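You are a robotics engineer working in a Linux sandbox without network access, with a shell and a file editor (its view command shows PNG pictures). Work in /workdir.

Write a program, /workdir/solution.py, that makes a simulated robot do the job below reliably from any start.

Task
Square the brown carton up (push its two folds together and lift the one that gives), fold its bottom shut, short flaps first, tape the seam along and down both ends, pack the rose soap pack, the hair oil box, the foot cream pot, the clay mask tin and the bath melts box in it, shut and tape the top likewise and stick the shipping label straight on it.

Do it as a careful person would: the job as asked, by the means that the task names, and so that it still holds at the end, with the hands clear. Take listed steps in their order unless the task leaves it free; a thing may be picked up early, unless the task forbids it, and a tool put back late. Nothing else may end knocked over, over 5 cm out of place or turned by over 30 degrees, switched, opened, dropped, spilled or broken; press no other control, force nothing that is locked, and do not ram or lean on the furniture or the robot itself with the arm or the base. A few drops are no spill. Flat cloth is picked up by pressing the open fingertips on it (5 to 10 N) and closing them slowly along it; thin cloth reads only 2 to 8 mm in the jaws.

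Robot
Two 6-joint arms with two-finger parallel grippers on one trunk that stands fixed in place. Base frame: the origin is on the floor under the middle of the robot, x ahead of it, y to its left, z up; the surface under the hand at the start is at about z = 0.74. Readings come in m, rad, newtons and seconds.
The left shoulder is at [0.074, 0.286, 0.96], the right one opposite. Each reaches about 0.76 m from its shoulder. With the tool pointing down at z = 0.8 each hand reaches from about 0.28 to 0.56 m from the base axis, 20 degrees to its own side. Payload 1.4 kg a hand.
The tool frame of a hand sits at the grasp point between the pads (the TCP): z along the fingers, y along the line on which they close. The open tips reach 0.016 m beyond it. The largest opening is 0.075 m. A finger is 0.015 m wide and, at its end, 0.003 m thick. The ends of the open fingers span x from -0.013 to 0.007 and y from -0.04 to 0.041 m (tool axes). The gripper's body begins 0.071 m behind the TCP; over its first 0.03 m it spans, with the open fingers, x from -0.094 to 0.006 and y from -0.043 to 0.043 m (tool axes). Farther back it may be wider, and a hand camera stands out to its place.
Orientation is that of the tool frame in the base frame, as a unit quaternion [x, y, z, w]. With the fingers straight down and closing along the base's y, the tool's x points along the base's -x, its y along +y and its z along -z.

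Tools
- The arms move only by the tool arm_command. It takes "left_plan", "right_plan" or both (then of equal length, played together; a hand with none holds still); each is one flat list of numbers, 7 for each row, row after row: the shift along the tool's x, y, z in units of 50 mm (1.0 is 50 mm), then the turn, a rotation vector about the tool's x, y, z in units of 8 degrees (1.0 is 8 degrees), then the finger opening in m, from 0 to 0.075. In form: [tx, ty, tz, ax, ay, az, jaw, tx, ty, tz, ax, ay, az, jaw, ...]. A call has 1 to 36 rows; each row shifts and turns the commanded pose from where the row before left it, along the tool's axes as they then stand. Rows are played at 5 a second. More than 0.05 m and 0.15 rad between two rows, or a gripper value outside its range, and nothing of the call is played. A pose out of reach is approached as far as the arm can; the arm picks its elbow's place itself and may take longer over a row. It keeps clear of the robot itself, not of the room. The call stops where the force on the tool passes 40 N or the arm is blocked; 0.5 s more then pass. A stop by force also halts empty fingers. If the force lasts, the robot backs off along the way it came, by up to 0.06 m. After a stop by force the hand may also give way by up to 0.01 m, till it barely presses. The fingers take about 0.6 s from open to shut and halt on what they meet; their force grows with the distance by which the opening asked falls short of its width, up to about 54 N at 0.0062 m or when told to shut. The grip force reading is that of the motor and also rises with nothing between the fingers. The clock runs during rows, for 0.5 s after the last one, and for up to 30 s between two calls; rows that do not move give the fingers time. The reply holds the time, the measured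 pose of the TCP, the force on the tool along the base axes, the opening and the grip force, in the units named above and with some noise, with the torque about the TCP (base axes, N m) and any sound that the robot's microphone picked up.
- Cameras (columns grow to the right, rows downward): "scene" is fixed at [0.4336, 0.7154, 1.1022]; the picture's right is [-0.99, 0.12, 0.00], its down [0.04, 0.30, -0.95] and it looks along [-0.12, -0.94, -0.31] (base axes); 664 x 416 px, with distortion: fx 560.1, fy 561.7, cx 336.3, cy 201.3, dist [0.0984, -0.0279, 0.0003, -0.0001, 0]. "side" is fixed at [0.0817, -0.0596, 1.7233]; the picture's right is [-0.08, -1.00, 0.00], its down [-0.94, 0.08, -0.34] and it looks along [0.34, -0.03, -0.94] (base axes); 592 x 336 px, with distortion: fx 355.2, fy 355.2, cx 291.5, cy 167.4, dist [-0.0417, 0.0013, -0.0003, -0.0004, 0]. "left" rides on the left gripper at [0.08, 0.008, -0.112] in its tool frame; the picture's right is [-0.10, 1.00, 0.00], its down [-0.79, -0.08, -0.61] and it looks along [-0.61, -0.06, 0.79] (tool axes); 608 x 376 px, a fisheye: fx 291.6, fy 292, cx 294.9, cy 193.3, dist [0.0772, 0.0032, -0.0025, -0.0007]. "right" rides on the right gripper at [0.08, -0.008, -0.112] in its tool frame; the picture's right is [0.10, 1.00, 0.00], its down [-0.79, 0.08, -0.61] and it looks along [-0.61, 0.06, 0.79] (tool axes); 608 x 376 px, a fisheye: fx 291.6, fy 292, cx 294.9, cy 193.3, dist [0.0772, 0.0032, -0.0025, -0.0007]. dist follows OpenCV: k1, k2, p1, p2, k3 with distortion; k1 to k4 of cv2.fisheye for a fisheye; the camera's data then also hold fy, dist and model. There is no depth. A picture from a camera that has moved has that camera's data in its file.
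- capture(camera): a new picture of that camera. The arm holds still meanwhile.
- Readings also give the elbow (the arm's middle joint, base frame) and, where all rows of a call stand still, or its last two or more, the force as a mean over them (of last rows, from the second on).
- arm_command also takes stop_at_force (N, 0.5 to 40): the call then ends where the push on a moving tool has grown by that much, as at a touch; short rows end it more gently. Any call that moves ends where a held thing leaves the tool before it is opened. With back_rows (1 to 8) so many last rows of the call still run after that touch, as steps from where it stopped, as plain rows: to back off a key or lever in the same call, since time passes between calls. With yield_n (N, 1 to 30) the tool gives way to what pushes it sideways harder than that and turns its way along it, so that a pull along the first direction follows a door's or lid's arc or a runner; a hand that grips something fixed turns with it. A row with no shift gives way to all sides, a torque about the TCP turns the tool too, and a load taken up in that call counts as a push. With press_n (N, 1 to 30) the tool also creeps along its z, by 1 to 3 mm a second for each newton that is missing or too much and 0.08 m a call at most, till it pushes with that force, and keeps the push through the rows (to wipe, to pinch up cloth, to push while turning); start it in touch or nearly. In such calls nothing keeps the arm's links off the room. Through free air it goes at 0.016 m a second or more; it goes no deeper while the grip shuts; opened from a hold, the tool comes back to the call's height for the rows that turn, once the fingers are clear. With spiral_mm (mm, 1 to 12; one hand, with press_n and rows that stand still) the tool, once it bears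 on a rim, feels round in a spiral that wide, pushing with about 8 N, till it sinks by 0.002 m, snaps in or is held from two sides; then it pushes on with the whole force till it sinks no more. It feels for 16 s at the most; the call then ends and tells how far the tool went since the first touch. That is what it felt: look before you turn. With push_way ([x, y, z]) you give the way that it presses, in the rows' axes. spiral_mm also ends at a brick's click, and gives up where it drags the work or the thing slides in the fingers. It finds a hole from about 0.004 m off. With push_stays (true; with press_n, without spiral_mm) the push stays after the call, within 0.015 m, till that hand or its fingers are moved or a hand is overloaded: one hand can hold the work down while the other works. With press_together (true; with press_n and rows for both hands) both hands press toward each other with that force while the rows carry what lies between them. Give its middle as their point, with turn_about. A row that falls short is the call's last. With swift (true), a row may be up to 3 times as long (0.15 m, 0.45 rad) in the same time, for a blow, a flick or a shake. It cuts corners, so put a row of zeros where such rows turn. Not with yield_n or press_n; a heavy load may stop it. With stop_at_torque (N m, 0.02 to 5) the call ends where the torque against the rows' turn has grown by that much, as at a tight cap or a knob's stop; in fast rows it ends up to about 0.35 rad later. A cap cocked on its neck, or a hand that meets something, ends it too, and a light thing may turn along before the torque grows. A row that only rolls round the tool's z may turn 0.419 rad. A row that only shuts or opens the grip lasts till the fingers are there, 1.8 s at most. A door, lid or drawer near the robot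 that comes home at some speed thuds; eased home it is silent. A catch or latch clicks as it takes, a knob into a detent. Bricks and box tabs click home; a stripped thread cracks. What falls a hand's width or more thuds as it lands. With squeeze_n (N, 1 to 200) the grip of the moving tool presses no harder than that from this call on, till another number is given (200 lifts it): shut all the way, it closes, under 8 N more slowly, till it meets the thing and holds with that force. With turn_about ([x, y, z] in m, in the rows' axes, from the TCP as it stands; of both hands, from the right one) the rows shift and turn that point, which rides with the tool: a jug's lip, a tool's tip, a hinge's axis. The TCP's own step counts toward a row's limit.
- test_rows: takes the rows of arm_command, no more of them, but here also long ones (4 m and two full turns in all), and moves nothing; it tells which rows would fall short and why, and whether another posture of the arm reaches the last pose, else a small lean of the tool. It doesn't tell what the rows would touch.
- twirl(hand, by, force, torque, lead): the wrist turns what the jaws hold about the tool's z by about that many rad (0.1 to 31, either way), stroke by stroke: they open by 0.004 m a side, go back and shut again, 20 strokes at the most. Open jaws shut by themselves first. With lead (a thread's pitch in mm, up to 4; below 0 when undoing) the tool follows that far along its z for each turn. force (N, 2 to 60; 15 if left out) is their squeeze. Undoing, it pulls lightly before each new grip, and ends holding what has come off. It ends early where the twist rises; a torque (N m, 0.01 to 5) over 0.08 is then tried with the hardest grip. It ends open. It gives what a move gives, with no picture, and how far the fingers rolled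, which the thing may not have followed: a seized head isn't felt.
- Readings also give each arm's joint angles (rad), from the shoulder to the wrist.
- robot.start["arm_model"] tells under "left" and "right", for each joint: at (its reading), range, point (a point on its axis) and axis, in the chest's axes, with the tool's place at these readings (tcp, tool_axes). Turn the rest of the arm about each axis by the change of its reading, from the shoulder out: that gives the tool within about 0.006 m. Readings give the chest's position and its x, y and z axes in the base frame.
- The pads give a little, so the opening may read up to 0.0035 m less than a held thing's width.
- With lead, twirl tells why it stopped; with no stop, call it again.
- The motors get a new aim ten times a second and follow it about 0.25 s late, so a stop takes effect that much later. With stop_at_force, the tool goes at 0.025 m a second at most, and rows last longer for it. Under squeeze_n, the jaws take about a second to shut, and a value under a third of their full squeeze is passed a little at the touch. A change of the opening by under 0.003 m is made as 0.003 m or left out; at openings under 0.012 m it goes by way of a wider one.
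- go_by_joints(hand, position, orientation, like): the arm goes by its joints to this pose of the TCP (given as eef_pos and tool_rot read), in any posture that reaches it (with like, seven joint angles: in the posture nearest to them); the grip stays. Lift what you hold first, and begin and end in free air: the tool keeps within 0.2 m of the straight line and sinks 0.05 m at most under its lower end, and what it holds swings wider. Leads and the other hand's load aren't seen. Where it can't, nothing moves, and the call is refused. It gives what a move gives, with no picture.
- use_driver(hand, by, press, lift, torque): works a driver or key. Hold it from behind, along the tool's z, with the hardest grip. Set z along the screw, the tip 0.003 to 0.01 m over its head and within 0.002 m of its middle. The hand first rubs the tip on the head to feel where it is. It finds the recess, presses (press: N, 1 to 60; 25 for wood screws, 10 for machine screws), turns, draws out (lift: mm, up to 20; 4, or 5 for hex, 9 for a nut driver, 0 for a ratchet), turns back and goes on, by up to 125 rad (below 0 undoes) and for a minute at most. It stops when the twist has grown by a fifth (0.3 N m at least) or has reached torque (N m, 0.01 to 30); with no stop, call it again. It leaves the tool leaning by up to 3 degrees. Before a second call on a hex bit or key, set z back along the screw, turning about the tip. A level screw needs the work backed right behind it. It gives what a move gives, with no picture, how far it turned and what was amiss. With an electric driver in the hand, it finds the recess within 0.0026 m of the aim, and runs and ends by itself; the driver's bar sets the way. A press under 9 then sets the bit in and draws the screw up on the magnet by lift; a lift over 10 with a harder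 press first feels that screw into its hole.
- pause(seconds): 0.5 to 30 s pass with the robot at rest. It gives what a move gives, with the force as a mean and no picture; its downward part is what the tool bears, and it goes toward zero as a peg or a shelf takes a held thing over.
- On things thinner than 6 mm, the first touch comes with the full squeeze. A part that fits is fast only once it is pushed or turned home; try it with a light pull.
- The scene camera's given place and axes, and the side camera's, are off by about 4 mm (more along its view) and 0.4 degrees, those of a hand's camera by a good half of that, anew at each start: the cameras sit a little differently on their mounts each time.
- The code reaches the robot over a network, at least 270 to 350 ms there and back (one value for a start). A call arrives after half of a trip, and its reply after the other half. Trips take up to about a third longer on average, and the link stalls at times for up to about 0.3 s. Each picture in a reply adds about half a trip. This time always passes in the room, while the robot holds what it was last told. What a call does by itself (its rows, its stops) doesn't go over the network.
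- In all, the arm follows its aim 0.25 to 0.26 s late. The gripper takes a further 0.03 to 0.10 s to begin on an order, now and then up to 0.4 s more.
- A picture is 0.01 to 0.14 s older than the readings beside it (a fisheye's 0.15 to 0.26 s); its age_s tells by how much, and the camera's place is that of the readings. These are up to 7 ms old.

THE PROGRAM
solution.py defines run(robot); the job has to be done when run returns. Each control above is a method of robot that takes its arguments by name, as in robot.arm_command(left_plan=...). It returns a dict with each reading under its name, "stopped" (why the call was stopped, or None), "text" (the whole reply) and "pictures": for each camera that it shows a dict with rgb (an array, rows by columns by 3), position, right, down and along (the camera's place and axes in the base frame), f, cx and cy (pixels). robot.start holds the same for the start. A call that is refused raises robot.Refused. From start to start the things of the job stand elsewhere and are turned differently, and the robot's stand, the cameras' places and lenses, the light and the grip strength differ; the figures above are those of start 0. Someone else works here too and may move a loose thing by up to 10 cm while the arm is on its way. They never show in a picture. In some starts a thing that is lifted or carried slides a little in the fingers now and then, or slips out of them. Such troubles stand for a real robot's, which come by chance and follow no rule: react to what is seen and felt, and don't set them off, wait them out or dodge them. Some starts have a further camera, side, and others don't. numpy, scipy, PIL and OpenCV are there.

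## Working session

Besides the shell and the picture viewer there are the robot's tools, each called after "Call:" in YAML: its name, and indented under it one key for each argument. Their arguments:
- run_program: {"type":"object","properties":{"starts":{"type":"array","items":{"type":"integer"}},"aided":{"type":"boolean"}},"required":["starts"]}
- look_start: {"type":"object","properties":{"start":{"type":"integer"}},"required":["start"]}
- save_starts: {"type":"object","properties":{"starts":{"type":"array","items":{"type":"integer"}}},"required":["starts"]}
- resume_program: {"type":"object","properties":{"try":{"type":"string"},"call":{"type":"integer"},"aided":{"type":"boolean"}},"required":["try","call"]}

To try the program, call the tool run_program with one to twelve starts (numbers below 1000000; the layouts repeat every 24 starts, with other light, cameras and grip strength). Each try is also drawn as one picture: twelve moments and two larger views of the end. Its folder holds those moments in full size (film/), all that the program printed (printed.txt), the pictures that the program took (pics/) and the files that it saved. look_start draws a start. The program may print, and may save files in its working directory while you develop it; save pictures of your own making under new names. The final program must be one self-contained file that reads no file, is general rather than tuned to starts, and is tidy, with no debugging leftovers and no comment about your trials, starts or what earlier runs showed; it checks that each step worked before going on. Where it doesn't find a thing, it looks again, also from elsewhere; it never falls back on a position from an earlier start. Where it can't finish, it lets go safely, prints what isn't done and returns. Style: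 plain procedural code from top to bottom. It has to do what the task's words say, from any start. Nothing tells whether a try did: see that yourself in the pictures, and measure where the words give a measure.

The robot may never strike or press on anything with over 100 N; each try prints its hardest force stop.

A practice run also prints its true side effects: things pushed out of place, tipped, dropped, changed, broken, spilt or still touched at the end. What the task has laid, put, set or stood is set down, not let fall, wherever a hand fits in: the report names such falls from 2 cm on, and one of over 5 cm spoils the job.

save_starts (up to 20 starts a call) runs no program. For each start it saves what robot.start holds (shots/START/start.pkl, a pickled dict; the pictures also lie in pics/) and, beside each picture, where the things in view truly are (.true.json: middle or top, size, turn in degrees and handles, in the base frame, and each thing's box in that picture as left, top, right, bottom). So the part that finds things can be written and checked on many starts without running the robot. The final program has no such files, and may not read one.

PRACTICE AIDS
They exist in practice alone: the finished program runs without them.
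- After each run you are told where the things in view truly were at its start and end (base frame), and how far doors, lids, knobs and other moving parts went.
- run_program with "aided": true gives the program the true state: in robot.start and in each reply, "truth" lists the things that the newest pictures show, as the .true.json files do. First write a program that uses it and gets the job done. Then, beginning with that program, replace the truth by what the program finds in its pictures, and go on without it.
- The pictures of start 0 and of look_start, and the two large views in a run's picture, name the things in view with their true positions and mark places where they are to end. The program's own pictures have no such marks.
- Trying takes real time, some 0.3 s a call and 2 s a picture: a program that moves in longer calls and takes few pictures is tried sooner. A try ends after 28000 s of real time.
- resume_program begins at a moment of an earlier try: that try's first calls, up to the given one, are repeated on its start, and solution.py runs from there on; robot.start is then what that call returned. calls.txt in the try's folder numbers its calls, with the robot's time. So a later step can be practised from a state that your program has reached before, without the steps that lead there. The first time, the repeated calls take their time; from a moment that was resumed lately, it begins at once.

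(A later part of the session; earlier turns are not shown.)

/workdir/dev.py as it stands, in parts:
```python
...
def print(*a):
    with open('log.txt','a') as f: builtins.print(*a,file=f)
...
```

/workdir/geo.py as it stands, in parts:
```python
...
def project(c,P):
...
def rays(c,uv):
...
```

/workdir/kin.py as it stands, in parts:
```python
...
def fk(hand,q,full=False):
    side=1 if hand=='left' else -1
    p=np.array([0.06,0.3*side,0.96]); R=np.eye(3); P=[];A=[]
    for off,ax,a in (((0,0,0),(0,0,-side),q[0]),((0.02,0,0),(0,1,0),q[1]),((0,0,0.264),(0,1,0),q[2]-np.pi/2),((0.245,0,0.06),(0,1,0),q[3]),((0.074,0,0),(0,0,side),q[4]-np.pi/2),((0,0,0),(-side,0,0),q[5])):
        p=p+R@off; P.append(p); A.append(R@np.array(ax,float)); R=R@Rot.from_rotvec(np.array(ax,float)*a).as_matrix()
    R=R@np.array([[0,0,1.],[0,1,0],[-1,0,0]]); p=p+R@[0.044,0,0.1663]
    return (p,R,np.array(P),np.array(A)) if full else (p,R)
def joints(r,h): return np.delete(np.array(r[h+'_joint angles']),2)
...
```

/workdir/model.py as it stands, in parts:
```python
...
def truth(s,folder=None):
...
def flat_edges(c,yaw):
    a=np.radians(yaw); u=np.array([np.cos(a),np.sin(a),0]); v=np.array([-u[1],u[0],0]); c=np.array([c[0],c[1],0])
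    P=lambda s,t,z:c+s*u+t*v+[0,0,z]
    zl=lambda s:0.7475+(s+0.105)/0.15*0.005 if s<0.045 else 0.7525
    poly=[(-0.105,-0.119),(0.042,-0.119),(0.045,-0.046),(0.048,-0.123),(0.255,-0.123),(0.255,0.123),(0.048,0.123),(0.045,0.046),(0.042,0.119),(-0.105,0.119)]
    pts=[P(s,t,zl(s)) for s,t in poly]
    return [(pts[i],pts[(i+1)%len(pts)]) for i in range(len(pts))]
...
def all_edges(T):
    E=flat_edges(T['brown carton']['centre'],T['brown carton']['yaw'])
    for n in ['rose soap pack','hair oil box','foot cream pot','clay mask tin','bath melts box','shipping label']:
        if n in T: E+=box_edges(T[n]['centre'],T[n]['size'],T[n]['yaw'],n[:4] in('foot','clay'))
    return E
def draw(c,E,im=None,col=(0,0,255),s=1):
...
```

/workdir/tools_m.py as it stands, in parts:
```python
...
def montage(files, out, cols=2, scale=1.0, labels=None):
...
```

View /workdir/tmp/a.png

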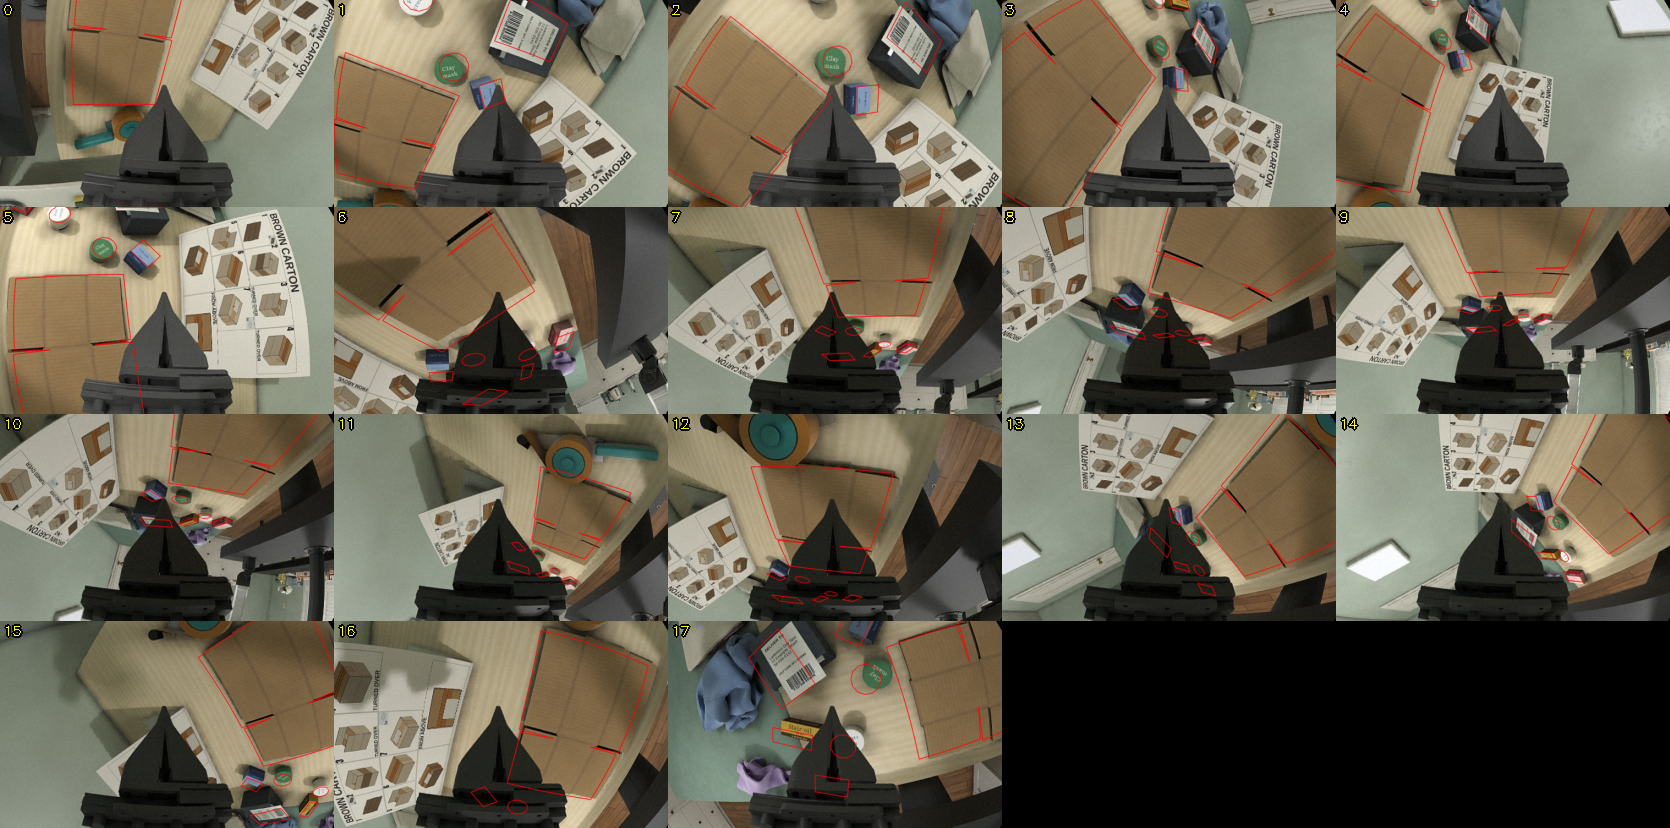

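```bash
cd /workdir && cat > ba.py <<'E'
import sys; sys.path.insert(0,'/workdir')
import pickle, itertools
from model import *; from tools_m import montage
from scipy.optimize import least_squares
from scipy.sparse import lil_matrix
from scipy.ndimage import map_coordinates, gaussian_filter
s=int(sys.argv[1]); D=pickle.load(open('runs/009_start%d/data.pkl'%s,'rb'))
T=truth(s); E=flat_edges(T['brown carton']['centre'],T['brown carton']['yaw']); E=[E[i] for i in(0,3,4,5,8,9)]
def shift(c,d):
    c=dict(c); Q=Rot.from_rotvec(d[3:]).as_matrix(); c['position']=c['position']+d[:3]
    for k in('right','down','along'): c[k]=Q@c[k]
    return c
C=[c for h,r,c in D]; N=len(C)
masks={}
for h in('left','right'):
    g=np.array([c['rgb'].max(2) for hh,r,c in D if hh==h]); m=(np.percentile(g,90,axis=0)<110).astype(np.uint8)
    masks[h]=1-cv2.dilate(m,np.ones((9,9),np.uint8))
M=[masks[h] for h,r,c in D]
sift=cv2.SIFT_create(contrastThreshold=0.02); F=[]
for c,m in zip(C,M):
    g=cv2.resize(cv2.cvtColor(c['rgb'],cv2.COLOR_RGB2GRAY),None,fx=1.5,fy=1.5,interpolation=cv2.INTER_CUBIC)
    k,d=sift.detectAndCompute(g,cv2.resize(m,(g.shape[1],g.shape[0])))
    uv=(np.array([p.pt for p in k])-0.25+0.5)/1.5-0.5; d=np.sqrt(d/d.sum(1,keepdims=True)); F.append((rays(c,uv),d.astype(np.float32)))
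I=[];J=[];A=[];B=[]
for i,j in itertools.combinations(range(N),2):
    S=F[i][1]@F[j][1].T; b=S.argmax(1); o=np.sort(S,1); ok=(np.sqrt(2-2*o[:,-1].clip(0,1))<0.72*np.sqrt(2-2*o[:,-2].clip(0,1)))&(S.argmax(0)[b]==np.arange(len(b)))
    a,bb=F[i][0][ok],F[j][0][b[ok]]; t=C[j]['position']-C[i]['position']; t=t/np.linalg.norm(t)
    e=np.abs(np.cross(a,bb)@t)<0.13
    if e.sum()>=8:
        idx=np.where(e)[0][:60]; I+=[i]*len(idx); J+=[j]*len(idx); A+=list(a[idx]); B+=list(bb[idx])
I,J,A,B=map(np.array,(I,J,A,B)); print(len(I),'matches',np.bincount(np.r_[I,J]))
P0=np.array([c['position'] for c in C])
CH=[gaussian_filter(np.log((c['rgb'][...,0]+8.)/(c['rgb'][...,1]+8.)),0.8) for c in C]
cen=np.mean([a for a,b in E],0)
pts=np.vstack([np.linspace(a,b,14)[1:-1] for a,b in E]); tan=np.vstack([[(b-a)/np.linalg.norm(b-a)]*12 for a,b in E]); out=np.cross(tan,[0,0,1]); out*=np.sign(((pts-cen)*out).sum(1))[:,None]
def measure(x,R):
    K=[]
    for i in range(N):
        c=shift(C[i],x[i]); u=project(c,pts); t=project(c,pts+0.002*tan)-u; t/=np.linalg.norm(t,axis=1,keepdims=True); n=t[:,::-1]*[1,-1]; n*=np.sign(((project(c,pts+0.002*out)-u)*n).sum(1))[:,None]
        o=np.arange(-R-3,R+3.1,0.5); G=u[:,None,None]+o[None,:,None,None]*n[:,None,None]+np.arange(-2,3)[None,None,:,None]*t[:,None,None]
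        v=map_coordinates(CH[i],[G[...,1],G[...,0]],order=1).mean(2); ok=map_coordinates(M[i].astype(float),[G[...,1],G[...,0]],order=0,cval=0).min(2)
        g=(v[:,:-8]-v[:,8:])*ok[:,:-8]*ok[:,8:]; k=g.argmax(1); gm=g.max(1)
        far=((pts-c['position'])*out).sum(1)>0
        for q in np.where((gm>0.06)&(ok[:,len(o)//2]>0))[0]:
            r=rays(C[i],u[q]+o[k[q]+4]*n[q]); K.append((i,*r,*(pts[q]-[0,0,0 if far[q] else 0.004]),*tan[q]))
    return np.array(K)
def res(v,K):
    x=v.reshape(N,6); Q=Rot.from_rotvec(x[:,3:]).as_matrix(); P=P0+x[:,:3]
    a=np.einsum('nij,nj->ni',Q[I],A); b=np.einsum('nij,nj->ni',Q[J],B); t=P[J]-P[I]; t/=np.linalg.norm(t,axis=1,keepdims=True)
    na,nb=np.cross(t,a),np.cross(t,b); e=(np.cross(a,b)*t).sum(1)/np.sqrt((na**2).sum(1)+(nb**2).sum(1)+1e-4)*290
    k=K[:,0].astype(int); r=np.einsum('nij,nj->ni',Q[k],K[:,1:4]); n=np.cross(K[:,4:7]-P[k],K[:,7:]); n/=np.linalg.norm(n,axis=1,keepdims=True)
    return np.r_[e,(r*n).sum(1)*290*0.7,(x/[.03,.03,.03,.15,.15,.15]).ravel()]
x=np.zeros((N,6))
for R,fs in((35,15),(25,8),(15,4),(8,2),(5,1),(3,0.6),(3,0.4)):
    K=measure(x,R); S=lil_matrix((len(I)+len(K)+6*N,6*N))
    for k in range(6):
        S[np.arange(len(I)),I*6+k]=1; S[np.arange(len(I)),J*6+k]=1; S[len(I)+np.arange(len(K)),K[:,0].astype(int)*6+k]=1
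    S[len(I)+len(K)+np.arange(6*N),np.arange(6*N)]=1
    v=x.ravel()
    from scipy.optimize._numdiff import approx_derivative
    for it in range(8):
        r=res(v,K); Jm=approx_derivative(lambda v:res(v,K),v,sparsity=S,abs_step=1e-6,method='2-point').toarray(); w=1/(1+(r/fs)**2); w[-6*N:]=fs**2
        v=v-np.linalg.solve(Jm.T@(Jm*w[:,None]),Jm.T@(r*w))
    x=v.reshape(N,6); print(R,np.median(np.abs(r[:len(I)])),np.median(np.abs(r[len(I):-6*N])))
w[-6*N:]=0.25; sd=np.sqrt(np.diag(np.linalg.inv(Jm.T@(Jm*w[:,None])))).reshape(N,6)*0.7
pickle.dump((x,sd),open('tmp/ba%d.pkl'%s,'wb'))
ims=[draw(shift(c,d),all_edges(T)) for c,d in zip(C,x)]
montage(ims[:18],'tmp/a.png',5,0.55); montage(ims[18:],'tmp/b.png',5,0.55)
E
for s in 0 6 3; do python3 ba.py $s; done
cat > tmp/v.py <<'E'
import sys; sys.path.insert(0,'/workdir')
import pickle
from kin import *
np.set_printoptions(precision=1,suppress=True,linewidth=200)
s=int(sys.argv[1]); D=pickle.load(open('runs/009_start%d/data.pkl'%s,'rb')); x,sd=pickle.load(open('tmp/ba%d.pkl'%s,'rb'))
for (h,r,c),d,e in zip(D,x,sd):
    p=np.array(r[h+'_eef_pos']); R=Rot.from_quat(r[h+'_tool_rot']).as_matrix(); Q=Rot.from_rotvec(d[3:]).as_matrix()
    dp=c['position']+d[:3]+Q@(p-c['position'])-p; q=joints(r,h); _,_,P,A=fk(h,q,True)
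    Jm=np.r_[np.cross(A,p-P).T,A.T]
    print(h[0],np.round(np.degrees(q)).astype(int),'dp',dp*1000,'rot',np.degrees(d[3:]),'tool',np.degrees(R.T@d[3:]),'dq',np.degrees(np.linalg.solve(Jm,np.r_[dp,d[3:]])),'sd %.1f %.2f'%(e[:3].max()*1000,np.degrees(e[3:].max())))
E
python3 tmp/v.py 3
```

```text
13598 matches [1317 1153  585  631  839  478  915  808  938  709  683  583  972 1099
 1106  915  818 1028  500 1070  456  589  396  259  481  407  552 1121
 1194  980  721  667  456  660  666  444]
35 0.6370655215811838 1.2343758421244737
25 0.45176089764133326 0.9657435354102003
15 0.3247352206010127 0.5162196217176391
8 0.2674986755186254 0.38908860076794277
5 0.24391189066527763 0.33649158031680415
3 0.23527372181247147 0.32856341523936317
3 0.2290636363011292 0.32491027834479136
13308 matches [1194  427 1153 1140 1142  596  977  288 1126  397 1111 1104 1099  337
 1179  995 1116 1019  305  728  479  456  607 1239  295  381  157  212
  586  386 1223  900  408  375 1188  291]
35 0.5275739545114801 1.1632861804299566
25 0.3946373676128422 0.7946823965362402
15 0.27093415512358754 0.4540135983908563
8 0.23514797447394048 0.3630966221634097
5 0.209540705118544 0.33698400608301926
3 0.2011374111331813 0.3322879078175599
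3 0.19574271403247873 0.3241320229982997
14495 matches [1391 1004  840 1177 1079 1393  704 1267  789  866  964  502  988 1198
 1278  463 1143  330 1334  885  214  375  179  493 1182  410  642  253
  188 1058  952  740 1164  266  988  291]
35 0.6304908560732528 1.1639611025697965
25 0.46862055990917556 0.923914054744617
15 0.33213384060982415 0.5692074795284271
8 0.27579433292216554 0.44371640400328616
5 0.2489968235786735 0.3467488726440228
3 0.24273054185322598 0.3359322910493989
3 0.2379633810365224 0.3259427984079669
r [ 20  -5  99  66  93 100] dp [-13.3   5.3 -28.7] rot [ 0.3 -7.6  2.6] tool [-7.5 -0.  -2.9] dq [  2.7  -9.5  17.5 -15.2   2.2  -0.6] sd 0.8 0.12
r [ 40  48  50  63  89 102] dp [-5.2  4.1 -2.5] rot [ 1.  -2.7  1.5] tool [-2.7  0.1 -1.8] dq [ 0.9 -4.2  8.8 -7.3  0.7 -0.9] sd 0.7 0.11
r [26 40 72 58 67 80] dp [-2.6  5.  -4.6] rot [ 0.7 -3.5  1.1] tool [-2.5 -1.2 -2.5] dq [ 1.  -2.5  5.1 -6.   0.9 -0.3] sd 0.6 0.11
r [-3 39 86 63 32 32] dp [-3.6  6.4 -7.2] rot [-0.7 -4.9  0.7] tool [-0.7 -2.1 -4.5] dq [ 1.  -3.   5.4 -7.9  0.4  0.7] sd 0.7 0.11
r [-14   5 112  45  23  51] dp [-5.  9. -6.] rot [-1.8 -5.   0.8] tool [-0.8 -1.  -5.2] dq [ 1.5 -3.3  4.8 -8.1  0.8  1.4] sd 0.9 0.13
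r [  5  16 115  13  48 112] dp [-8.4  5.1  2.9] rot [-0.6 -4.5  1. ] tool [-2.3  0.7 -4. ] dq [ 0.9 -2.6  4.2 -5.4  0.7 -0.9] sd 0.8 0.12
r [ 31  20 108  53  75 -19] dp [ 5.4 14.2 -4.1] rot [ 2.1 -3.5  1.1] tool [ 1.3 -3.5 -2.1] dq [ 1.7 -0.9  1.4 -4.8  0.1  0.7] sd 0.6 0.12
r [ -2  11  99  59  74 -72] dp [ 3.7 14.3  2.8] rot [-0.8 -4.   1.3] tool [ 3.5 -0.7 -2.5] dq [ 2.7 -3.1  3.7 -5.   0.9  1.3] sd 0.8 0.11
r [  3  27  92  54  61 -95] dp [-0.5 12.7  3.9] rot [-0.2 -4.4  1. ] tool [ 3.2  0.6 -3.1] dq [ 2.  -3.9  5.4 -6.4  0.6  1. ] sd 0.7 0.11
r [-16  25  87  77  58 -98] dp [ 3.2 11.4 -0.5] rot [-1.4 -4.7  1.2] tool [ 3.5  0.7 -3.6] dq [ 1.9 -4.5  6.  -6.8 -0.1  0.8] sd 0.7 0.11
r [ -4  34  65  78  57 -92] dp [-0.8 14.3  1.7] rot [-0.8 -4.5  1.3] tool [ 3.1  0.4 -3.6] dq [ 2.1 -5.5  8.5 -8.   0.5  0.9] sd 0.8 0.11
r [ -29   19   69   72   66 -107] dp [-1.9 13.9  4.7] rot [-2.5 -3.6  1.2] tool [ 3.3  1.1 -3. ] dq [ 1.7 -6.5  9.4 -7.4  0.6  0.3] sd 1.4 0.12
r [-14   2 123  51  81 -99] dp [ 3.9 12.7  5.2] rot [-1.2 -3.9  1.4] tool [ 3.7  0.7 -2.1] dq [ 2.8 -4.   3.3 -3.7  0.3  1.4] sd 0.9 0.13
r [   3   -7  120   23   71 -101] dp [-4.5 14.2  9.2] rot [-1.1 -3.9  1. ] tool [ 3.   0.8 -2.7] dq [ 3.  -3.3  3.4 -4.1  2.3  0.6] sd 0.9 0.11
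r [  7 -18 118  30  76 -86] dp [-3.6 15.1  8.7] rot [-0.8 -4.1  1.2] tool [ 3.4 -0.4 -2.6] dq [ 3.5 -3.   3.  -4.1  2.5  0.5] sd 1.0 0.12
r [  7  21  74  67 110 -39] dp [ 1.4 16.2 -1. ] rot [-0.  -3.3  1.8] tool [ 2.2 -2.9 -0.6] dq [ 2.4 -3.   4.9 -5.   0.6  0.6] sd 1.2 0.16
r [ 21  42  58  73 111 -73] dp [-4.5 16.1 -4.3] rot [ 1.1 -3.   1.3] tool [ 3.3 -1.1 -0.1] dq [ 2.1 -3.9  7.7 -6.8  0.1  0.8] sd 0.8 0.11
r [ 57  49  53  62 108 -95] dp [-9.5 13.8 -4.7] rot [ 1.9 -1.3  1.5] tool [ 2.6 -0.1 -0.7] dq [ 1.7 -1.6  4.5 -5.1  0.1  0.1] sd 1.2 0.23
l [ 19  17  73  52  72 -49] dp [ -2.   -4.3 -12.2] rot [1.3 0.  1.2] tool [-0.8  1.5 -0.3] dq [ 1.4 -0.6  3.4 -2.8  2.6  1.3] sd 0.9 0.11
l [ 27  27  60  74  67 -87] dp [ -1.8  -3.8 -12.2] rot [ 1.6 -0.6  0.7] tool [ 0.1  1.8 -0.2] dq [ 1.4 -0.9  4.1 -3.5  2.3  1.5] sd 0.8 0.11
l [ 49  43  67  71  76 -73] dp [ 0.8 -2.2 -7.8] rot [ 1.4 -1.5 -0.4] tool [-0.4  2.   0.4] dq [ 0.9  0.9  0.3 -1.2  2.1  0.5] sd 0.8 0.14
l [  47   46   56   55   84 -109] dp [-5.1 -0.8 -8.8] rot [ 1.3 -1.1  0.4] tool [0.8 1.5 0.3] dq [ 1.1 -0.7  3.4 -2.5  2.1  0.7] sd 0.8 0.15
l [  48   49   28   52   79 -103] dp [ -2.4   5.2 -16. ] rot [ 0.6 -0.4  1.7] tool [ 0.5  1.7 -0.6] dq [  0.4 -10.3  23.4 -13.1   2.1   0.8] sd 1.8 0.24
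l [  25   40   31   80   62 -105] dp [ -4.1  -3.7 -14.1] rot [ 1.3 -0.5  1. ] tool [ 0.4  1.6 -0.2] dq [  1.3  -7.7  17.5 -10.5   2.3   1.5] sd 1.0 0.12
l [38 24 65 75 61 -3] dp [  6.    0.1 -16.3] rot [ 1.9 -0.9  0.2] tool [-2.   0.7  0.1] dq [ 0.3  0.7  2.  -2.2  2.1 -0.2] sd 0.8 0.12
l [32 21 95 52 95  1] dp [ 3.3 -1.6 -9.1] rot [ 1.3 -0.5 -0.2] tool [-1.3  0.2  0.5] dq [ 0.6  1.5  0.2 -1.4  1.5  0.1] sd 0.6 0.12
l [29 36 79 52 58 52] dp [  0.5   0.5 -15. ] rot [ 1.8 -0.6 -0.2] tool [-1.6 -1.   0.4] dq [ 0.5  1.   1.  -1.5  1.9 -0.2] sd 0.7 0.13
l [ 34  29  96  67  41 108] dp [ -1.5   4.2 -15.3] rot [ 1.  -1.1 -0.8] tool [ 0.3 -1.5  0.6] dq [-0.1  0.6  1.9 -2.2  1.6 -1. ] sd 0.9 0.14
l [ 17  21  89  77  18 103] dp [ -7.8  -6.  -15.9] rot [ 2.2 -0.3 -0.5] tool [ 0.2 -2.3 -0.3] dq [ 1.4 -1.6  4.2 -5.7  2.1  3.7] sd 1.6 0.17
l [ 35  33  44  78  71 102] dp [ -1.4   4.9 -19.7] rot [ 1.3 -0.6  0.4] tool [-0.  -1.5  0.2] dq [ 0.  -4.6 11.9 -6.9  1.4 -0.3] sd 1.1 0.14
l [32 65 32 57 66 99] dp [ -5.2   1.8 -15.1] rot [ 1.8 -0.1  0.4] tool [-0.7 -1.7 -0. ] dq [ 0.5 -3.3  8.9 -4.7  1.9  0.1] sd 0.6 0.11
l [ 44   4 127  25  78 -40] dp [ 6.8 -2.4 -8.1] rot [ 1.5 -1.   0.7] tool [-1.2  1.5  0. ] dq [ 0.5  2.5 -0.7 -1.5  2.1  0.4] sd 0.8 0.14
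l [ 19  20 109   1  67 -72] dp [-4.1 -6.9 -9.4] rot [1.  0.2 1.6] tool [-0.3  1.8 -0.5] dq [ 1.9  0.4  1.4 -2.   3.2  1.7] sd 0.6 0.10
l [ 38   6 142 -42  67 -72] dp [ 0.3 -3.2 -7.3] rot [0.7 0.1 1.6] tool [-0.1  1.8 -0.2] dq [ 1.4  1.4  0.  -1.1  3.   0.5] sd 0.9 0.14
l [ 25  -8 153 -30  55 -24] dp [ 5.4 -5.1 -7.5] rot [ 0.8 -0.1  1.4] tool [-1.4  0.9 -0.1] dq [ 1.6  2.6 -0.3 -2.4  3.   0.7] sd 0.8 0.12
l [  26   -2  134   23   50 -104] dp [ 1.7 -4.9 -8.1] rot [ 1.6 -0.6  0.8] tool [ 0.6  1.7 -0.1] dq [ 1.9  1.1  0.6 -2.9  2.6  2.2] sd 0.8 0.12
```

```bash
cd /workdir && cat > tmp/fit.py <<'E'
import sys; sys.path.insert(0,'/workdir')
import pickle
from kin import *
np.set_printoptions(precision=1,suppress=True,linewidth=220)
def skew(a): return np.array([[0,-a[2],a[1]],[a[2],0,-a[0]],[-a[1],a[0],0]])
def feats(h,q,pc):
    p,R,P,A=fk(h,q,True)
    Jm=np.r_[np.cross(A,pc-P).T,A.T]
    ms=[(1,(P[1]+P[2])/2,1.4),(2,(P[2]+P[3])/2,1.0),(3,(P[3]+P[4])/2,0.45),(4,P[4],0.4),(5,p+R@[-0.03,0,-0.09],0.7)]
    tau=np.array([sum(np.cross(c-P[j],[0,0,-9.81*m])@A[j] for k,c,m in ms if k>=j) for j in range(6)])
    F={}
    F['off']=Jm*np.pi/180
    F['sag']=(Jm*tau)[:,1:]*np.pi/180
    F['lash']=(Jm*np.tanh(tau/0.05))[:,1:]*np.pi/180
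    F['gain']=Jm*(q-[0,0.3,1.5,0.9,1.57,0])*np.pi/180
    F['base']=np.r_[np.eye(3),np.zeros((3,3))]*0.001
    F['baser']=np.r_[-skew(pc-P[0]),np.eye(3)][:,:2]*np.pi/180
    F['camt']=np.r_[R,np.zeros((3,3))]*0.001
    F['camr']=np.r_[np.zeros((3,3)),R]*np.pi/180
    return F,tau
if __name__=='__main__':
  for names in (['off'],['off','camt','camr'],['off','sag','camt','camr'],['off','sag','camt','camr','base','baser'],['off','lash','camt','camr','base','baser'],['off','gain','camt','camr','base','baser'],['off','sag','lash','gain','camt','camr','base','baser']):
    print(names)
    for s in(0,3,6):
      D=pickle.load(open('runs/009_start%d/data.pkl'%s,'rb')); x,sd=pickle.load(open('tmp/ba%d.pkl'%s,'rb'))
      for hand in('right','left'):
        idx=[i for i,d in enumerate(D) if d[0]==hand]
        X=[];Y=[]
        for i in idx:
            h,r,c=D[i]; F,tau=feats(h,joints(r,h),c['position']); X.append(np.hstack([F[n] for n in names])); Y.append(x[i])
        X=np.array(X);Y=np.array(Y); W=np.array([1000]*3+[57.3/0.2]*3)*np.ones((len(X),1))
        for it in range(5):
            A=(X*W[...,None]).reshape(-1,X.shape[2]); b=(Y*W).ravel()
            th=np.linalg.solve(A.T@A+np.eye(A.shape[1])*0.1,A.T@b); e=(Y-X@th)*np.array([1000]*3+[57.3]*3)
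            W=np.array([1000]*3+[57.3/0.2]*3)/np.sqrt(1+(np.linalg.norm(e[:,:3],axis=1)/5)**2)[:,None]
        print(' ',s,hand[0],'med mm %.1f max %.1f deg %.2f max %.2f'%(np.median(np.linalg.norm(e[:,:3],axis=1)),np.linalg.norm(e[:,:3],axis=1).max(),np.median(np.linalg.norm(e[:,3:],axis=1)),np.linalg.norm(e[:,3:],axis=1).max()),th)
E
python3 tmp/fit.py
```

```text
['off']
  0 r med mm 6.0 max 15.8 deg 0.86 max 1.66 [ 0.6  0.8  0.7  0.6  1.8 -1. ]
  0 l med mm 5.9 max 10.2 deg 0.48 max 1.43 [-0.1  2.  -1.1  3.7  1.3  0.8]
  3 r med mm 10.2 max 38.2 deg 0.81 max 3.75 [ 1.4 -2.7  4.4 -5.8  0.6 -0.3]
  3 l med mm 7.1 max 14.3 deg 0.52 max 1.03 [ 0.8  0.8  0.8 -1.5  2.   0.4]
  6 r med mm 7.6 max 10.5 deg 0.87 max 1.91 [-0.4 -1.   0.9 -2.4 -1.9  2.6]
  6 l med mm 6.9 max 8.9 deg 1.11 max 2.36 [-1.9  1.7 -1.5  1.2 -3.4  2. ]
['off', 'camt', 'camr']
  0 r med mm 3.7 max 9.5 deg 0.86 max 1.42 [ 0.7 -0.2  0.1  2.2  1.8 -0.5 -5.7  0.4  8.7  0.3 -0.1 -0.4]
  0 l med mm 4.9 max 8.2 deg 0.52 max 1.22 [-0.6  1.3 -0.7  4.4  1.1  0.7 -2.3  0.   5.5 -0.2 -0.3  0.4]
  3 r med mm 7.2 max 37.6 deg 0.67 max 3.75 [ 1.  -3.5  4.5 -5.   0.6 -0.2 -6.4  0.1  4.3 -0.  -0.2 -0.4]
  3 l med mm 5.6 max 15.2 deg 0.34 max 0.88 [ 0.4 -0.   1.2 -0.8  1.9 -0.2 -3.7 -0.1  5.9 -0.1  0.1 -0.3]
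  6 r med mm 7.0 max 9.9 deg 0.72 max 1.86 [-0.5 -1.1  1.1 -2.5 -1.8  3.8 -1.7  0.6 -0.5 -0.2  0.2 -1.3]
  6 l med mm 5.8 max 12.4 deg 0.92 max 1.96 [-1.7  2.5 -2.2  1.2 -3.3  2.2 -1.5  0.6 -6.2 -0.5  0.2  0.1]
['off', 'sag', 'camt', 'camr']
  0 r med mm 2.8 max 8.5 deg 0.51 max 1.15 [ 0.7 -0.1 -3.6  2.2  1.7 -0.5 -0.   0.7 -0.3 -2.8  0.6 -6.2  0.3  9.4  0.3 -0.6 -0.4]
  0 l med mm 3.5 max 7.7 deg 0.72 max 1.01 [-0.5  2.7 -2.4  4.   1.1  0.7 -0.1  0.3  0.2  0.3  1.1 -2.5  0.1  3.8 -0.4 -0.3  0.2]
  3 r med mm 4.7 max 39.8 deg 0.71 max 3.02 [ 1.1 -6.1  3.5 -4.9  0.4 -0.4  0.3  0.2  0.8  0.9  0.7 -6.2  0.1  4.7 -0.2 -0.1  0. ]
  3 l med mm 4.7 max 14.3 deg 0.32 max 0.59 [ 0.4  0.5 -3.7 -0.9  1.7 -0.4 -0.1  0.9  0.   1.1  5.1 -3.9 -0.   6.  -0.2  0.2 -0.5]
  6 r med mm 5.1 max 9.9 deg 0.70 max 2.24 [-0.4 -3.2  1.4 -2.4 -1.9  3.8  0.2 -0.   0.5  1.1 -3.6 -2.2  0.5  0.6 -0.1  0.4 -1.1]
  6 l med mm 4.7 max 9.0 deg 0.97 max 1.80 [-1.8  3.3 -3.3  0.8 -3.7  2.2 -0.1  0.2  0.5  2.3 -1.3 -1.3  0.5 -5.9 -0.3  0.5  0.1]
['off', 'sag', 'camt', 'camr', 'base', 'baser']
  0 r med mm 1.9 max 4.8 deg 0.24 max 0.56 [ 0.7 -0.1 -0.8  3.1  1.3 -0.6  0.   0.2  0.2  0.1  1.8 -5.7  0.2  6.5  0.4 -0.2 -0.2  6.1  0.5 -9.  -0.1 -1.8]
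  0 l med mm 2.6 max 6.2 deg 0.29 max 1.19 [-0.   1.1 -1.4  4.7  1.1  0.9 -0.   0.2  0.4 -0.2  1.2 -3.3 -0.1  4.1 -0.2 -0.2 -0.4  7.1  1.  -9.2 -0.1 -1.2]
  3 r med mm 3.2 max 36.5 deg 0.27 max 4.04 [ 0.3 -2.6  0.1 -2.8 -0.4 -1.3  0.1  0.2  0.2  0.7  1.9 -5.7 -0.1  4.3 -0.  -0.1  0.2 -8.8  4.3 -5.6 -0.7 -0.2]
  3 l med mm 3.6 max 9.4 deg 0.29 max 0.49 [  0.4  -0.7  -3.4   0.9   1.9  -0.5   0.    0.5   0.1   0.7   3.4  -3.8   0.4   2.2  -0.1   0.2  -0.6  -1.   -1.6 -11.8  -0.    0.4]
  6 r med mm 1.8 max 7.9 deg 0.22 max 1.02 [ -1.7   0.4  -0.5  -3.3  -2.9   2.6   0.    0.1   0.3   1.1   0.6  -2.8   1.4   4.3   0.1   0.3  -0.8 -10.    7.4  10.4  -0.7  -0.1]
  6 l med mm 1.9 max 4.4 deg 0.26 max 0.48 [ 0.1  0.7 -0.2 -0.3 -2.1  2.7 -0.   0.1  0.5  1.   0.3 -1.8 -0.9 -1.5 -0.  -0.  -0.3 15.  10.5 -0.7 -0.4 -0.1]
['off', 'lash', 'camt', 'camr', 'base', 'baser']
  0 r med mm 2.1 max 4.8 deg 0.25 max 0.53 [ 0.7  0.1  0.1  2.7  1.3 -0.5  0.1  0.1  0.5 -0.   0.2 -5.6  0.2  6.4  0.3 -0.2 -0.2  6.1  0.3 -9.3 -0.2 -1.8]
  0 l med mm 2.9 max 6.0 deg 0.24 max 1.45 [-0.1  0.3 -0.   4.6  1.1  0.8  0.3 -0.   0.6 -0.1  0.3 -3.3  0.2  4.4 -0.2 -0.2 -0.3  7.7 -0.  -9.9 -0.2 -1.2]
  3 r med mm 3.3 max 35.6 deg 0.21 max 4.39 [ 0.2 -0.7  0.4 -2.9 -0.7 -1.4 -0.7  0.4  0.1  0.2  0.2 -5.6 -0.   4.   0.1 -0.1  0.2 -9.6  4.6 -4.8 -0.9 -0.3]
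  3 l med mm 3.5 max 10.1 deg 0.30 max 0.60 [  0.4  -0.1  -0.5   1.    2.   -0.5  -0.1  -0.5   0.2   0.1   0.3  -3.7   0.4   2.3  -0.1   0.1  -0.5  -2.4  -1.3 -11.1  -0.    0.4]
  6 r med mm 1.4 max 7.4 deg 0.27 max 1.00 [ -1.8   0.2   0.1  -2.9  -2.8   2.6   0.2   0.1  -0.4   0.2   0.1  -2.8   1.5   4.    0.    0.2  -1.  -10.1   7.8  10.6  -0.7   0.2]
  6 l med mm 2.1 max 4.7 deg 0.21 max 0.49 [ 0.2  0.3  0.3 -0.3 -2.1  2.9  0.3  0.3  0.5  0.2  0.1 -1.8 -0.9 -1.6 -0.  -0.1 -0.3 15.9 10.7 -1.1 -0.4 -0.1]
['off', 'gain', 'camt', 'camr', 'base', 'baser']
  0 r med mm 1.9 max 4.2 deg 0.28 max 0.54 [  0.7  -0.1   0.7   3.2   1.4  -0.6  -0.1  -0.6  -1.   -0.9  -0.1  -0.1  -5.8   0.1   5.    0.4  -0.2  -0.1   7.1   0.7 -10.7  -0.1  -1.9]
  0 l med mm 2.2 max 5.6 deg 0.27 max 1.42 [ 0.5  1.1  0.5  4.3  1.   1.  -0.8 -1.1 -0.9 -0.6 -0.1 -0.1 -3.2  0.2  1.5 -0.2 -0.2 -0.3  7.4 -1.  -9.8 -0.3 -1.4]
  3 r med mm 1.8 max 37.1 deg 0.31 max 3.98 [ 0.3 -1.9  1.9 -3.4 -0.5 -1.2 -0.2 -0.7 -1.8 -1.3 -0.4 -0.1 -5.3 -0.   1.  -0.  -0.1  0.1 -7.9  6.2 -5.8 -0.7 -0.2]
  3 l med mm 1.8 max 6.4 deg 0.38 max 0.94 [  1.   -0.1   0.    0.5   1.9  -0.5  -1.   -0.9  -1.2  -0.8  -0.5  -0.1  -4.    0.5  -1.2  -0.2   0.2  -0.5  -1.1  -3.4 -13.4  -0.3   0. ]
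  6 r med mm 1.4 max 7.1 deg 0.24 max 1.05 [-1.8  0.6  0.5 -3.4 -2.8  2.3 -0.5 -0.6 -0.8 -0.8 -0.5 -0.1 -2.9  1.3  2.7  0.2  0.2 -0.6 -9.7  8.4  9.2 -0.6 -0.1]
  6 l med mm 1.9 max 3.1 deg 0.24 max 0.52 [ 0.4  1.   0.6 -0.3 -2.2  2.6 -0.6 -0.8 -0.9 -0.8 -0.4 -0.  -1.9 -0.8 -2.5 -0.  -0.1 -0.4 14.2 10.2 -1.2 -0.4 -0.1]
['off', 'sag', 'lash', 'gain', 'camt', 'camr', 'base', 'baser']
  0 r med mm 1.7 max 4.0 deg 0.26 max 0.54 [  0.7  -0.5   0.9   3.2   1.3  -0.6   0.1  -0.2   0.1   0.7   0.4  -0.5   0.9   0.    0.    0.2  -0.1  -1.5  -1.1  -1.    0.2  -0.   -5.7   0.1   4.9   0.4  -0.1  -0.1   7.3   0.6 -11.   -0.1  -1.9]
  0 l med mm 1.9 max 5.5 deg 0.28 max 1.27 [ 0.6  0.6 -0.6  4.4  1.   0.9 -0.   0.2 -0.5 -1.5  0.3  0.6 -0.6  0.3  0.   0.  -1.  -0.9 -0.7 -0.7 -0.6 -0.  -3.4  0.   2.  -0.3 -0.3 -0.5  7.1  0.1 -9.8 -0.2 -1.5]
  3 r med mm 1.7 max 36.9 deg 0.31 max 3.71 [ 0.2 -0.1  1.2 -3.2 -0.4 -1.3 -0.2 -0.  -0.7  0.5 -0.  -0.1  1.2  0.1  0.2  0.  -0.2  0.6 -2.4 -2.3  0.3 -0.1 -5.1 -0.   0.3 -0.1 -0.1  0.1 -7.1  7.  -6.3 -0.8 -0.1]
  3 l med mm 1.8 max 6.4 deg 0.33 max 0.73 [  1.    0.3  -0.9   0.6   1.8  -0.6  -0.1   0.4  -0.7   0.2  -0.4   0.3  -0.9   0.    0.2   0.4  -1.1  -0.4  -1.5  -1.2  -0.1   0.   -4.2   0.4  -1.4  -0.1   0.2  -0.6  -0.5  -3.9 -13.6  -0.3   0. ]
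  6 r med mm 1.4 max 7.0 deg 0.25 max 0.73 [-1.7 -0.9  0.3 -2.5 -2.7  2.3  0.3 -0.1 -0.2  0.5 -0.2 -0.9  0.3 -0.5  0.1 -0.1 -0.5 -2.5 -0.7 -1.  -0.1 -0.1 -2.8  1.5  2.2  0.1  0.2 -0.6 -9.9  8.5  7.6 -0.5 -0. ]
  6 l med mm 1.8 max 2.7 deg 0.21 max 0.43 [ 0.4 -0.1  0.   0.  -2.1  2.5  0.1  0.1 -0.6  0.7 -0.6 -0.1  0.   0.2  0.1  0.2 -0.6 -1.5 -0.9 -1.  -0.1  0.1 -1.9 -0.7 -2.6  0.  -0.  -0.4 14.  10.  -1.5 -0.5 -0.1]
```

```bash
cd /workdir && cat > tmp/fit2.py <<'E'
import sys; sys.path.insert(0,'/workdir'); sys.path.insert(0,'/workdir/tmp')
from fit import *
from model import truth
for names in (['off','base','scale'],['off','base','scale','camt','camr'],['off','base','scale','camt','camr','baser'],['off','base','scale','camt','camr','sag'],['off','base','scale','camt','camr','lash'],['off','base','scale','camt','camr','gain'],['off','base','scale','camt','camr','dir']):
    print(names)
    for s in(0,3,6):
      T=truth(s); cen=np.array(T['brown carton']['centre'])+0.075*np.array([np.cos(np.radians(T['brown carton']['yaw'])),np.sin(np.radians(T['brown carton']['yaw'])),0])
      D=pickle.load(open('runs/009_start%d/data.pkl'%s,'rb')); x,sd=pickle.load(open('tmp/ba%d.pkl'%s,'rb'))
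      for hand in('right','left'):
        idx=[i for i,d in enumerate(D) if d[0]==hand][1:]
        X=[];Y=[]
        for i in idx:
            h,r,c=D[i]; q=joints(r,h); F,tau=feats(h,q,c['position']); F['scale']=np.r_[c['position']-cen,0,0,0][:,None]*0.01
            F['dir']=F['off']*np.sign(q-joints(D[i-1][1],h))
            X.append(np.hstack([F[n] for n in names])); Y.append(x[i])
        X=np.array(X);Y=np.array(Y); W=np.array([1000]*3+[57.3/0.2]*3)*np.ones((len(X),1))
        for it in range(5):
            A=(X*W[...,None]).reshape(-1,X.shape[2]); b=(Y*W).ravel()
            th=np.linalg.solve(A.T@A+np.eye(A.shape[1])*0.03,A.T@b); e=(Y-X@th)*np.array([1000]*3+[57.3]*3)
            W=np.array([1000]*3+[57.3/0.2]*3)/np.sqrt(1+(np.linalg.norm(e[:,:3],axis=1)/5)**2)[:,None]
        print(' ',s,hand[0],'med mm %.1f max %.1f deg %.2f max %.2f'%(np.median(np.linalg.norm(e[:,:3],axis=1)),np.linalg.norm(e[:,:3],axis=1).max(),np.median(np.linalg.norm(e[:,3:],axis=1)),np.linalg.norm(e[:,3:],axis=1).max()),th)
E
python3 tmp/fit2.py
```

```text
['off', 'base', 'scale']
  0 r med mm 2.6 max 4.4 deg 0.89 max 1.63 [ 0.6  0.2 -0.9  2.8  1.8 -1.   1.9  1.8 -1.1 -2.9]
  0 l med mm 2.2 max 6.2 deg 0.59 max 1.28 [ 0.1 -0.1 -0.2  4.7  1.5  1.   7.4  5.1 -3.4 -2.3]
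  3 r med mm 2.2 max 6.1 deg 0.41 max 0.96 [ -0.1   0.7  -0.5  -3.7   0.2  -1.6 -15.8   7.5  10.7  -3.6]
  3 l med mm 2.1 max 7.0 deg 0.36 max 0.78 [ 0.4  0.1 -0.1  0.2  1.9  0.1 -0.5  5.6 -0.3 -3.2]
  6 r med mm 2.1 max 5.9 deg 0.37 max 1.46 [ -1.8   1.1  -0.   -3.5  -2.2   1.5 -12.8   8.9  15.9  -2.5]
  6 l med mm 1.9 max 3.9 deg 0.43 max 0.74 [ 0.1  0.5  0.5  0.  -2.2  3.2 13.2 16.5  5.1 -1.6]
['off', 'base', 'scale', 'camt', 'camr']
  0 r med mm 1.9 max 5.6 deg 0.78 max 1.44 [ 0.5 -0.2 -0.6  2.8  1.7 -0.8  2.6  2.5 -3.3 -2.1 -2.1 -0.2  0.9  0.4 -0.1 -0.3]
  0 l med mm 2.0 max 5.6 deg 0.29 max 1.32 [-0.  -0.3 -0.1  5.1  1.5  1.   7.2  4.4 -4.4 -2.3 -0.5  1.6  0.8 -0.1 -0.3  0.1]
  3 r med mm 2.2 max 5.6 deg 0.38 max 0.88 [ -0.1   0.6  -0.4  -3.6   0.2  -1.5 -15.4   8.    9.1  -3.2  -1.2  -0.6  -0.2   0.2  -0.2  -0.2]
  3 l med mm 1.5 max 5.8 deg 0.30 max 0.78 [ 0.4 -0.2  0.1  0.3  1.8 -0.5 -0.3  4.9 -1.5 -3.1 -0.2  0.6 -0.2 -0.1  0.1 -0.7]
  6 r med mm 1.3 max 6.5 deg 0.45 max 1.36 [ -1.8   1.1   0.2  -3.7  -2.2   2.3 -12.8   8.6  16.8  -1.8  -1.3   0.5   2.3   0.1   0.1  -0.9]
  6 l med mm 1.6 max 3.3 deg 0.39 max 0.77 [ 0.1  0.4  0.5  0.1 -2.1  2.7 13.8 15.   3.7 -1.5 -0.1 -0.7 -1.8  0.  -0.2 -0.5]
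['off', 'base', 'scale', 'camt', 'camr', 'baser']
  0 r med mm 1.1 max 2.9 deg 0.28 max 0.50 [ 0.6  0.7 -0.2  3.   1.4 -0.5  5.   0.9 -5.2 -1.8 -3.  -0.3  3.   0.3 -0.2 -0.3 -0.1 -1.8]
  0 l med mm 1.8 max 4.4 deg 0.28 max 1.37 [ 0.   0.7 -0.   4.9  1.3  1.4  7.8  5.1 -5.1 -2.3 -0.4  1.9  0.8 -0.1 -0.2  0.2 -0.3 -1.2]
  3 r med mm 1.4 max 2.0 deg 0.30 max 0.48 [ -0.    0.1  -0.2  -3.4  -0.5  -1.6 -13.4   6.4   5.7  -2.9  -0.6   0.2  -0.9   0.1  -0.2   0.2  -0.8  -0.1]
  3 l med mm 1.4 max 6.1 deg 0.33 max 0.69 [ 0.4 -0.2 -0.   0.4  2.1 -0.5 -0.8  4.4 -1.4 -3.1 -0.3  0.9 -0.  -0.1  0.1 -0.5 -0.2  0.3]
  6 r med mm 1.1 max 5.0 deg 0.37 max 1.05 [ -1.8   0.7   0.2  -3.6  -2.7   2.4 -12.5   7.6  15.7  -1.6  -1.2   0.7   2.6   0.1   0.1  -0.7  -0.6   0.3]
  6 l med mm 1.3 max 3.1 deg 0.32 max 0.71 [ 0.2  0.3  0.5  0.1 -2.   2.6 13.3 14.9  4.2 -1.5 -0.3 -0.5 -1.8 -0.  -0.1 -0.4 -0.1  0.4]
['off', 'base', 'scale', 'camt', 'camr', 'sag']
  0 r med mm 1.8 max 4.2 deg 0.50 max 1.12 [ 0.5 -0.4 -1.8  3.   1.7 -0.8  2.1  2.1 -5.5 -1.6 -3.2 -0.2  3.1  0.3 -0.6 -0.3  0.   0.2  0.2 -2.6  1.5]
  0 l med mm 1.6 max 5.6 deg 0.32 max 1.15 [ 0.1 -0.6 -0.4  4.5  1.5  0.8  7.5  5.6 -3.4 -2.4 -0.4  1.   1.4 -0.2 -0.2 -0.2  0.   0.1  0.7  0.1 -1.6]
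  3 r med mm 1.6 max 3.4 deg 0.30 max 0.51 [  0.   -1.   -1.7  -3.6   0.1  -1.4 -13.7   7.1   7.5  -2.9  -1.4  -0.6   0.6   0.1  -0.   -0.1   0.1   0.3   0.3   0.9  -0.7]
  3 l med mm 1.4 max 4.3 deg 0.23 max 0.57 [ 0.4 -1.  -1.2  0.2  1.6 -0.5  1.2  4.6 -1.8 -3.1 -0.1  0.7  0.6 -0.2  0.3 -0.7  0.   0.3  0.3  1.2  3.5]
  6 r med mm 1.2 max 6.8 deg 0.29 max 1.24 [ -1.7   0.8  -0.3  -3.8  -2.3   2.4 -12.6   8.4  16.3  -1.7  -1.2   0.4   2.2   0.2   0.3  -0.9   0.    0.1   0.3   1.2  -1.4]
  6 l med mm 1.3 max 3.1 deg 0.22 max 0.45 [ 0.1  0.   0.6 -0.3 -2.2  2.6 14.  15.3  3.7 -1.6 -0.1 -0.7 -1.5  0.  -0.1 -0.6  0.  -0.   0.6  0.5  0.2]
['off', 'base', 'scale', 'camt', 'camr', 'lash']
  0 r med mm 1.8 max 4.4 deg 0.64 max 1.00 [ 0.5 -0.  -0.4  2.9  1.7 -0.8  1.8  2.3 -4.5 -1.8 -2.7 -0.1  2.3  0.3 -0.4 -0.3 -0.  -0.4  0.2 -0.6  0.1]
  0 l med mm 2.0 max 5.8 deg 0.32 max 1.26 [-0.  -0.2 -0.   4.6  1.4  0.9  7.3  4.3 -3.6 -2.3 -0.5  1.6  1.  -0.2 -0.3  0.1 -0.2 -0.   0.6  0.1  0.1]
  3 r med mm 1.9 max 4.8 deg 0.36 max 0.76 [ -0.1   0.3  -0.1  -3.7   0.   -1.5 -15.1   8.    9.3  -3.1  -1.2  -0.6  -0.1   0.2  -0.1  -0.2   0.3  -0.1   0.2   0.3   0. ]
  3 l med mm 1.4 max 5.2 deg 0.29 max 0.61 [ 0.4 -0.1  0.1  0.1  1.7 -0.5  0.1  5.2 -0.7 -3.2 -0.2  0.7  0.5 -0.1  0.2 -0.6 -0.1  0.1  0.2  0.2  0.2]
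  6 r med mm 1.2 max 7.2 deg 0.34 max 0.95 [ -1.8   0.5   0.1  -3.4  -2.3   2.4 -12.7   8.7  16.9  -1.7  -1.2   0.6   2.1   0.    0.2  -1.    0.5   0.1  -0.4   0.3  -0. ]
  6 l med mm 1.5 max 3.2 deg 0.24 max 0.57 [ 0.2  0.2  0.3 -0.3 -2.2  2.7 14.2 14.9  3.6 -1.4 -0.2 -0.6 -1.7  0.  -0.1 -0.5  0.2  0.3  0.5  0.2  0.1]
['off', 'base', 'scale', 'camt', 'camr', 'gain']
  0 r med mm 2.0 max 4.6 deg 0.44 max 1.16 [ 0.4 -0.6 -0.3  3.   1.6 -0.8  4.2  2.6 -4.2 -1.9 -2.8 -0.1  2.9  0.3 -0.4 -0.2  0.5  0.1 -0.1 -0.1  1.3 -0.1]
  0 l med mm 2.1 max 5.7 deg 0.28 max 1.24 [-0.3 -0.6  0.4  4.8  1.4  0.9  8.   3.7 -4.  -2.3 -0.5  1.5  0.9 -0.1 -0.2  0.1  0.4 -0.1 -0.3 -0.4 -0.1 -0.1]
  3 r med mm 1.9 max 3.2 deg 0.33 max 0.62 [  0.   -0.6   0.5  -3.3   0.1  -1.3 -11.7   7.7   4.2  -2.4  -2.2  -0.5   0.3   0.   -0.1  -0.2  -0.    0.4  -0.8  -1.2  -0.3  -0.1]
  3 l med mm 1.5 max 5.0 deg 0.26 max 0.60 [ 0.2 -1.   0.6  0.4  1.7 -0.4  2.3  4.4 -2.4 -3.3  0.   0.8  0.1 -0.1  0.2 -0.6  0.3  0.4 -0.1 -0.3 -0.4 -0.1]
  6 r med mm 1.2 max 7.2 deg 0.34 max 1.27 [ -1.8   0.9   0.3  -3.7  -2.3   2.3 -12.    9.1  14.6  -1.3  -1.8   0.6   2.1   0.2   0.2  -0.9  -0.2  -0.2  -0.4  -0.5  -0.5  -0. ]
  6 l med mm 1.5 max 3.0 deg 0.23 max 0.44 [ 0.   0.2  0.7 -0.1 -2.3  2.6 14.1 14.6  3.1 -1.5 -0.1 -0.6 -1.7  0.1 -0.1 -0.5  0.1 -0.1 -0.3 -0.5 -0.2 -0. ]
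['off', 'base', 'scale', 'camt', 'camr', 'dir']
  0 r med mm 2.0 max 4.1 deg 0.74 max 1.43 [ 0.6 -0.2 -0.8  3.   1.7 -0.8  2.5  2.2 -4.8 -1.9 -2.4 -0.1  1.2  0.4 -0.1 -0.2 -0.  -0.1 -0.  -0.1  0.2 -0.2]
  0 l med mm 1.7 max 4.3 deg 0.36 max 1.10 [-0.  -0.1 -0.4  5.2  1.5  0.8  6.5  4.5 -4.8 -2.1 -0.9  0.8  1.2 -0.2 -0.3 -0.1 -0.1 -0.1 -0.  -0.2 -0.  -0. ]
  3 r med mm 1.7 max 5.2 deg 0.29 max 0.79 [ -0.1   0.4  -0.5  -3.3   0.2  -1.7 -15.2   8.2   7.1  -2.9  -1.5  -0.6  -0.3   0.2  -0.2  -0.   -0.1   0.1  -0.1  -0.2  -0.2  -0.1]
  3 l med mm 1.5 max 5.2 deg 0.32 max 0.63 [ 0.4 -0.3  0.1  0.3  1.8 -0.5  0.4  4.9 -2.1 -3.1 -0.3  0.7 -0.3 -0.1  0.2 -0.7 -0.1  0.1  0.  -0.1 -0.1 -0.1]
  6 r med mm 1.3 max 5.9 deg 0.28 max 0.90 [ -1.8   1.2  -0.1  -3.6  -2.3   2.5 -13.3   8.5  16.   -1.5  -1.7   0.4   2.8   0.    0.2  -1.1  -0.1  -0.1   0.   -0.2  -0.2  -0.1]
  6 l med mm 1.3 max 3.1 deg 0.26 max 0.54 [ 0.2  0.6  0.4  0.1 -2.2  2.8 13.3 15.5  4.4 -1.5 -0.1 -0.4 -1.6 -0.  -0.2 -0.4 -0.1 -0.   0.  -0.2 -0.1 -0.1]
```

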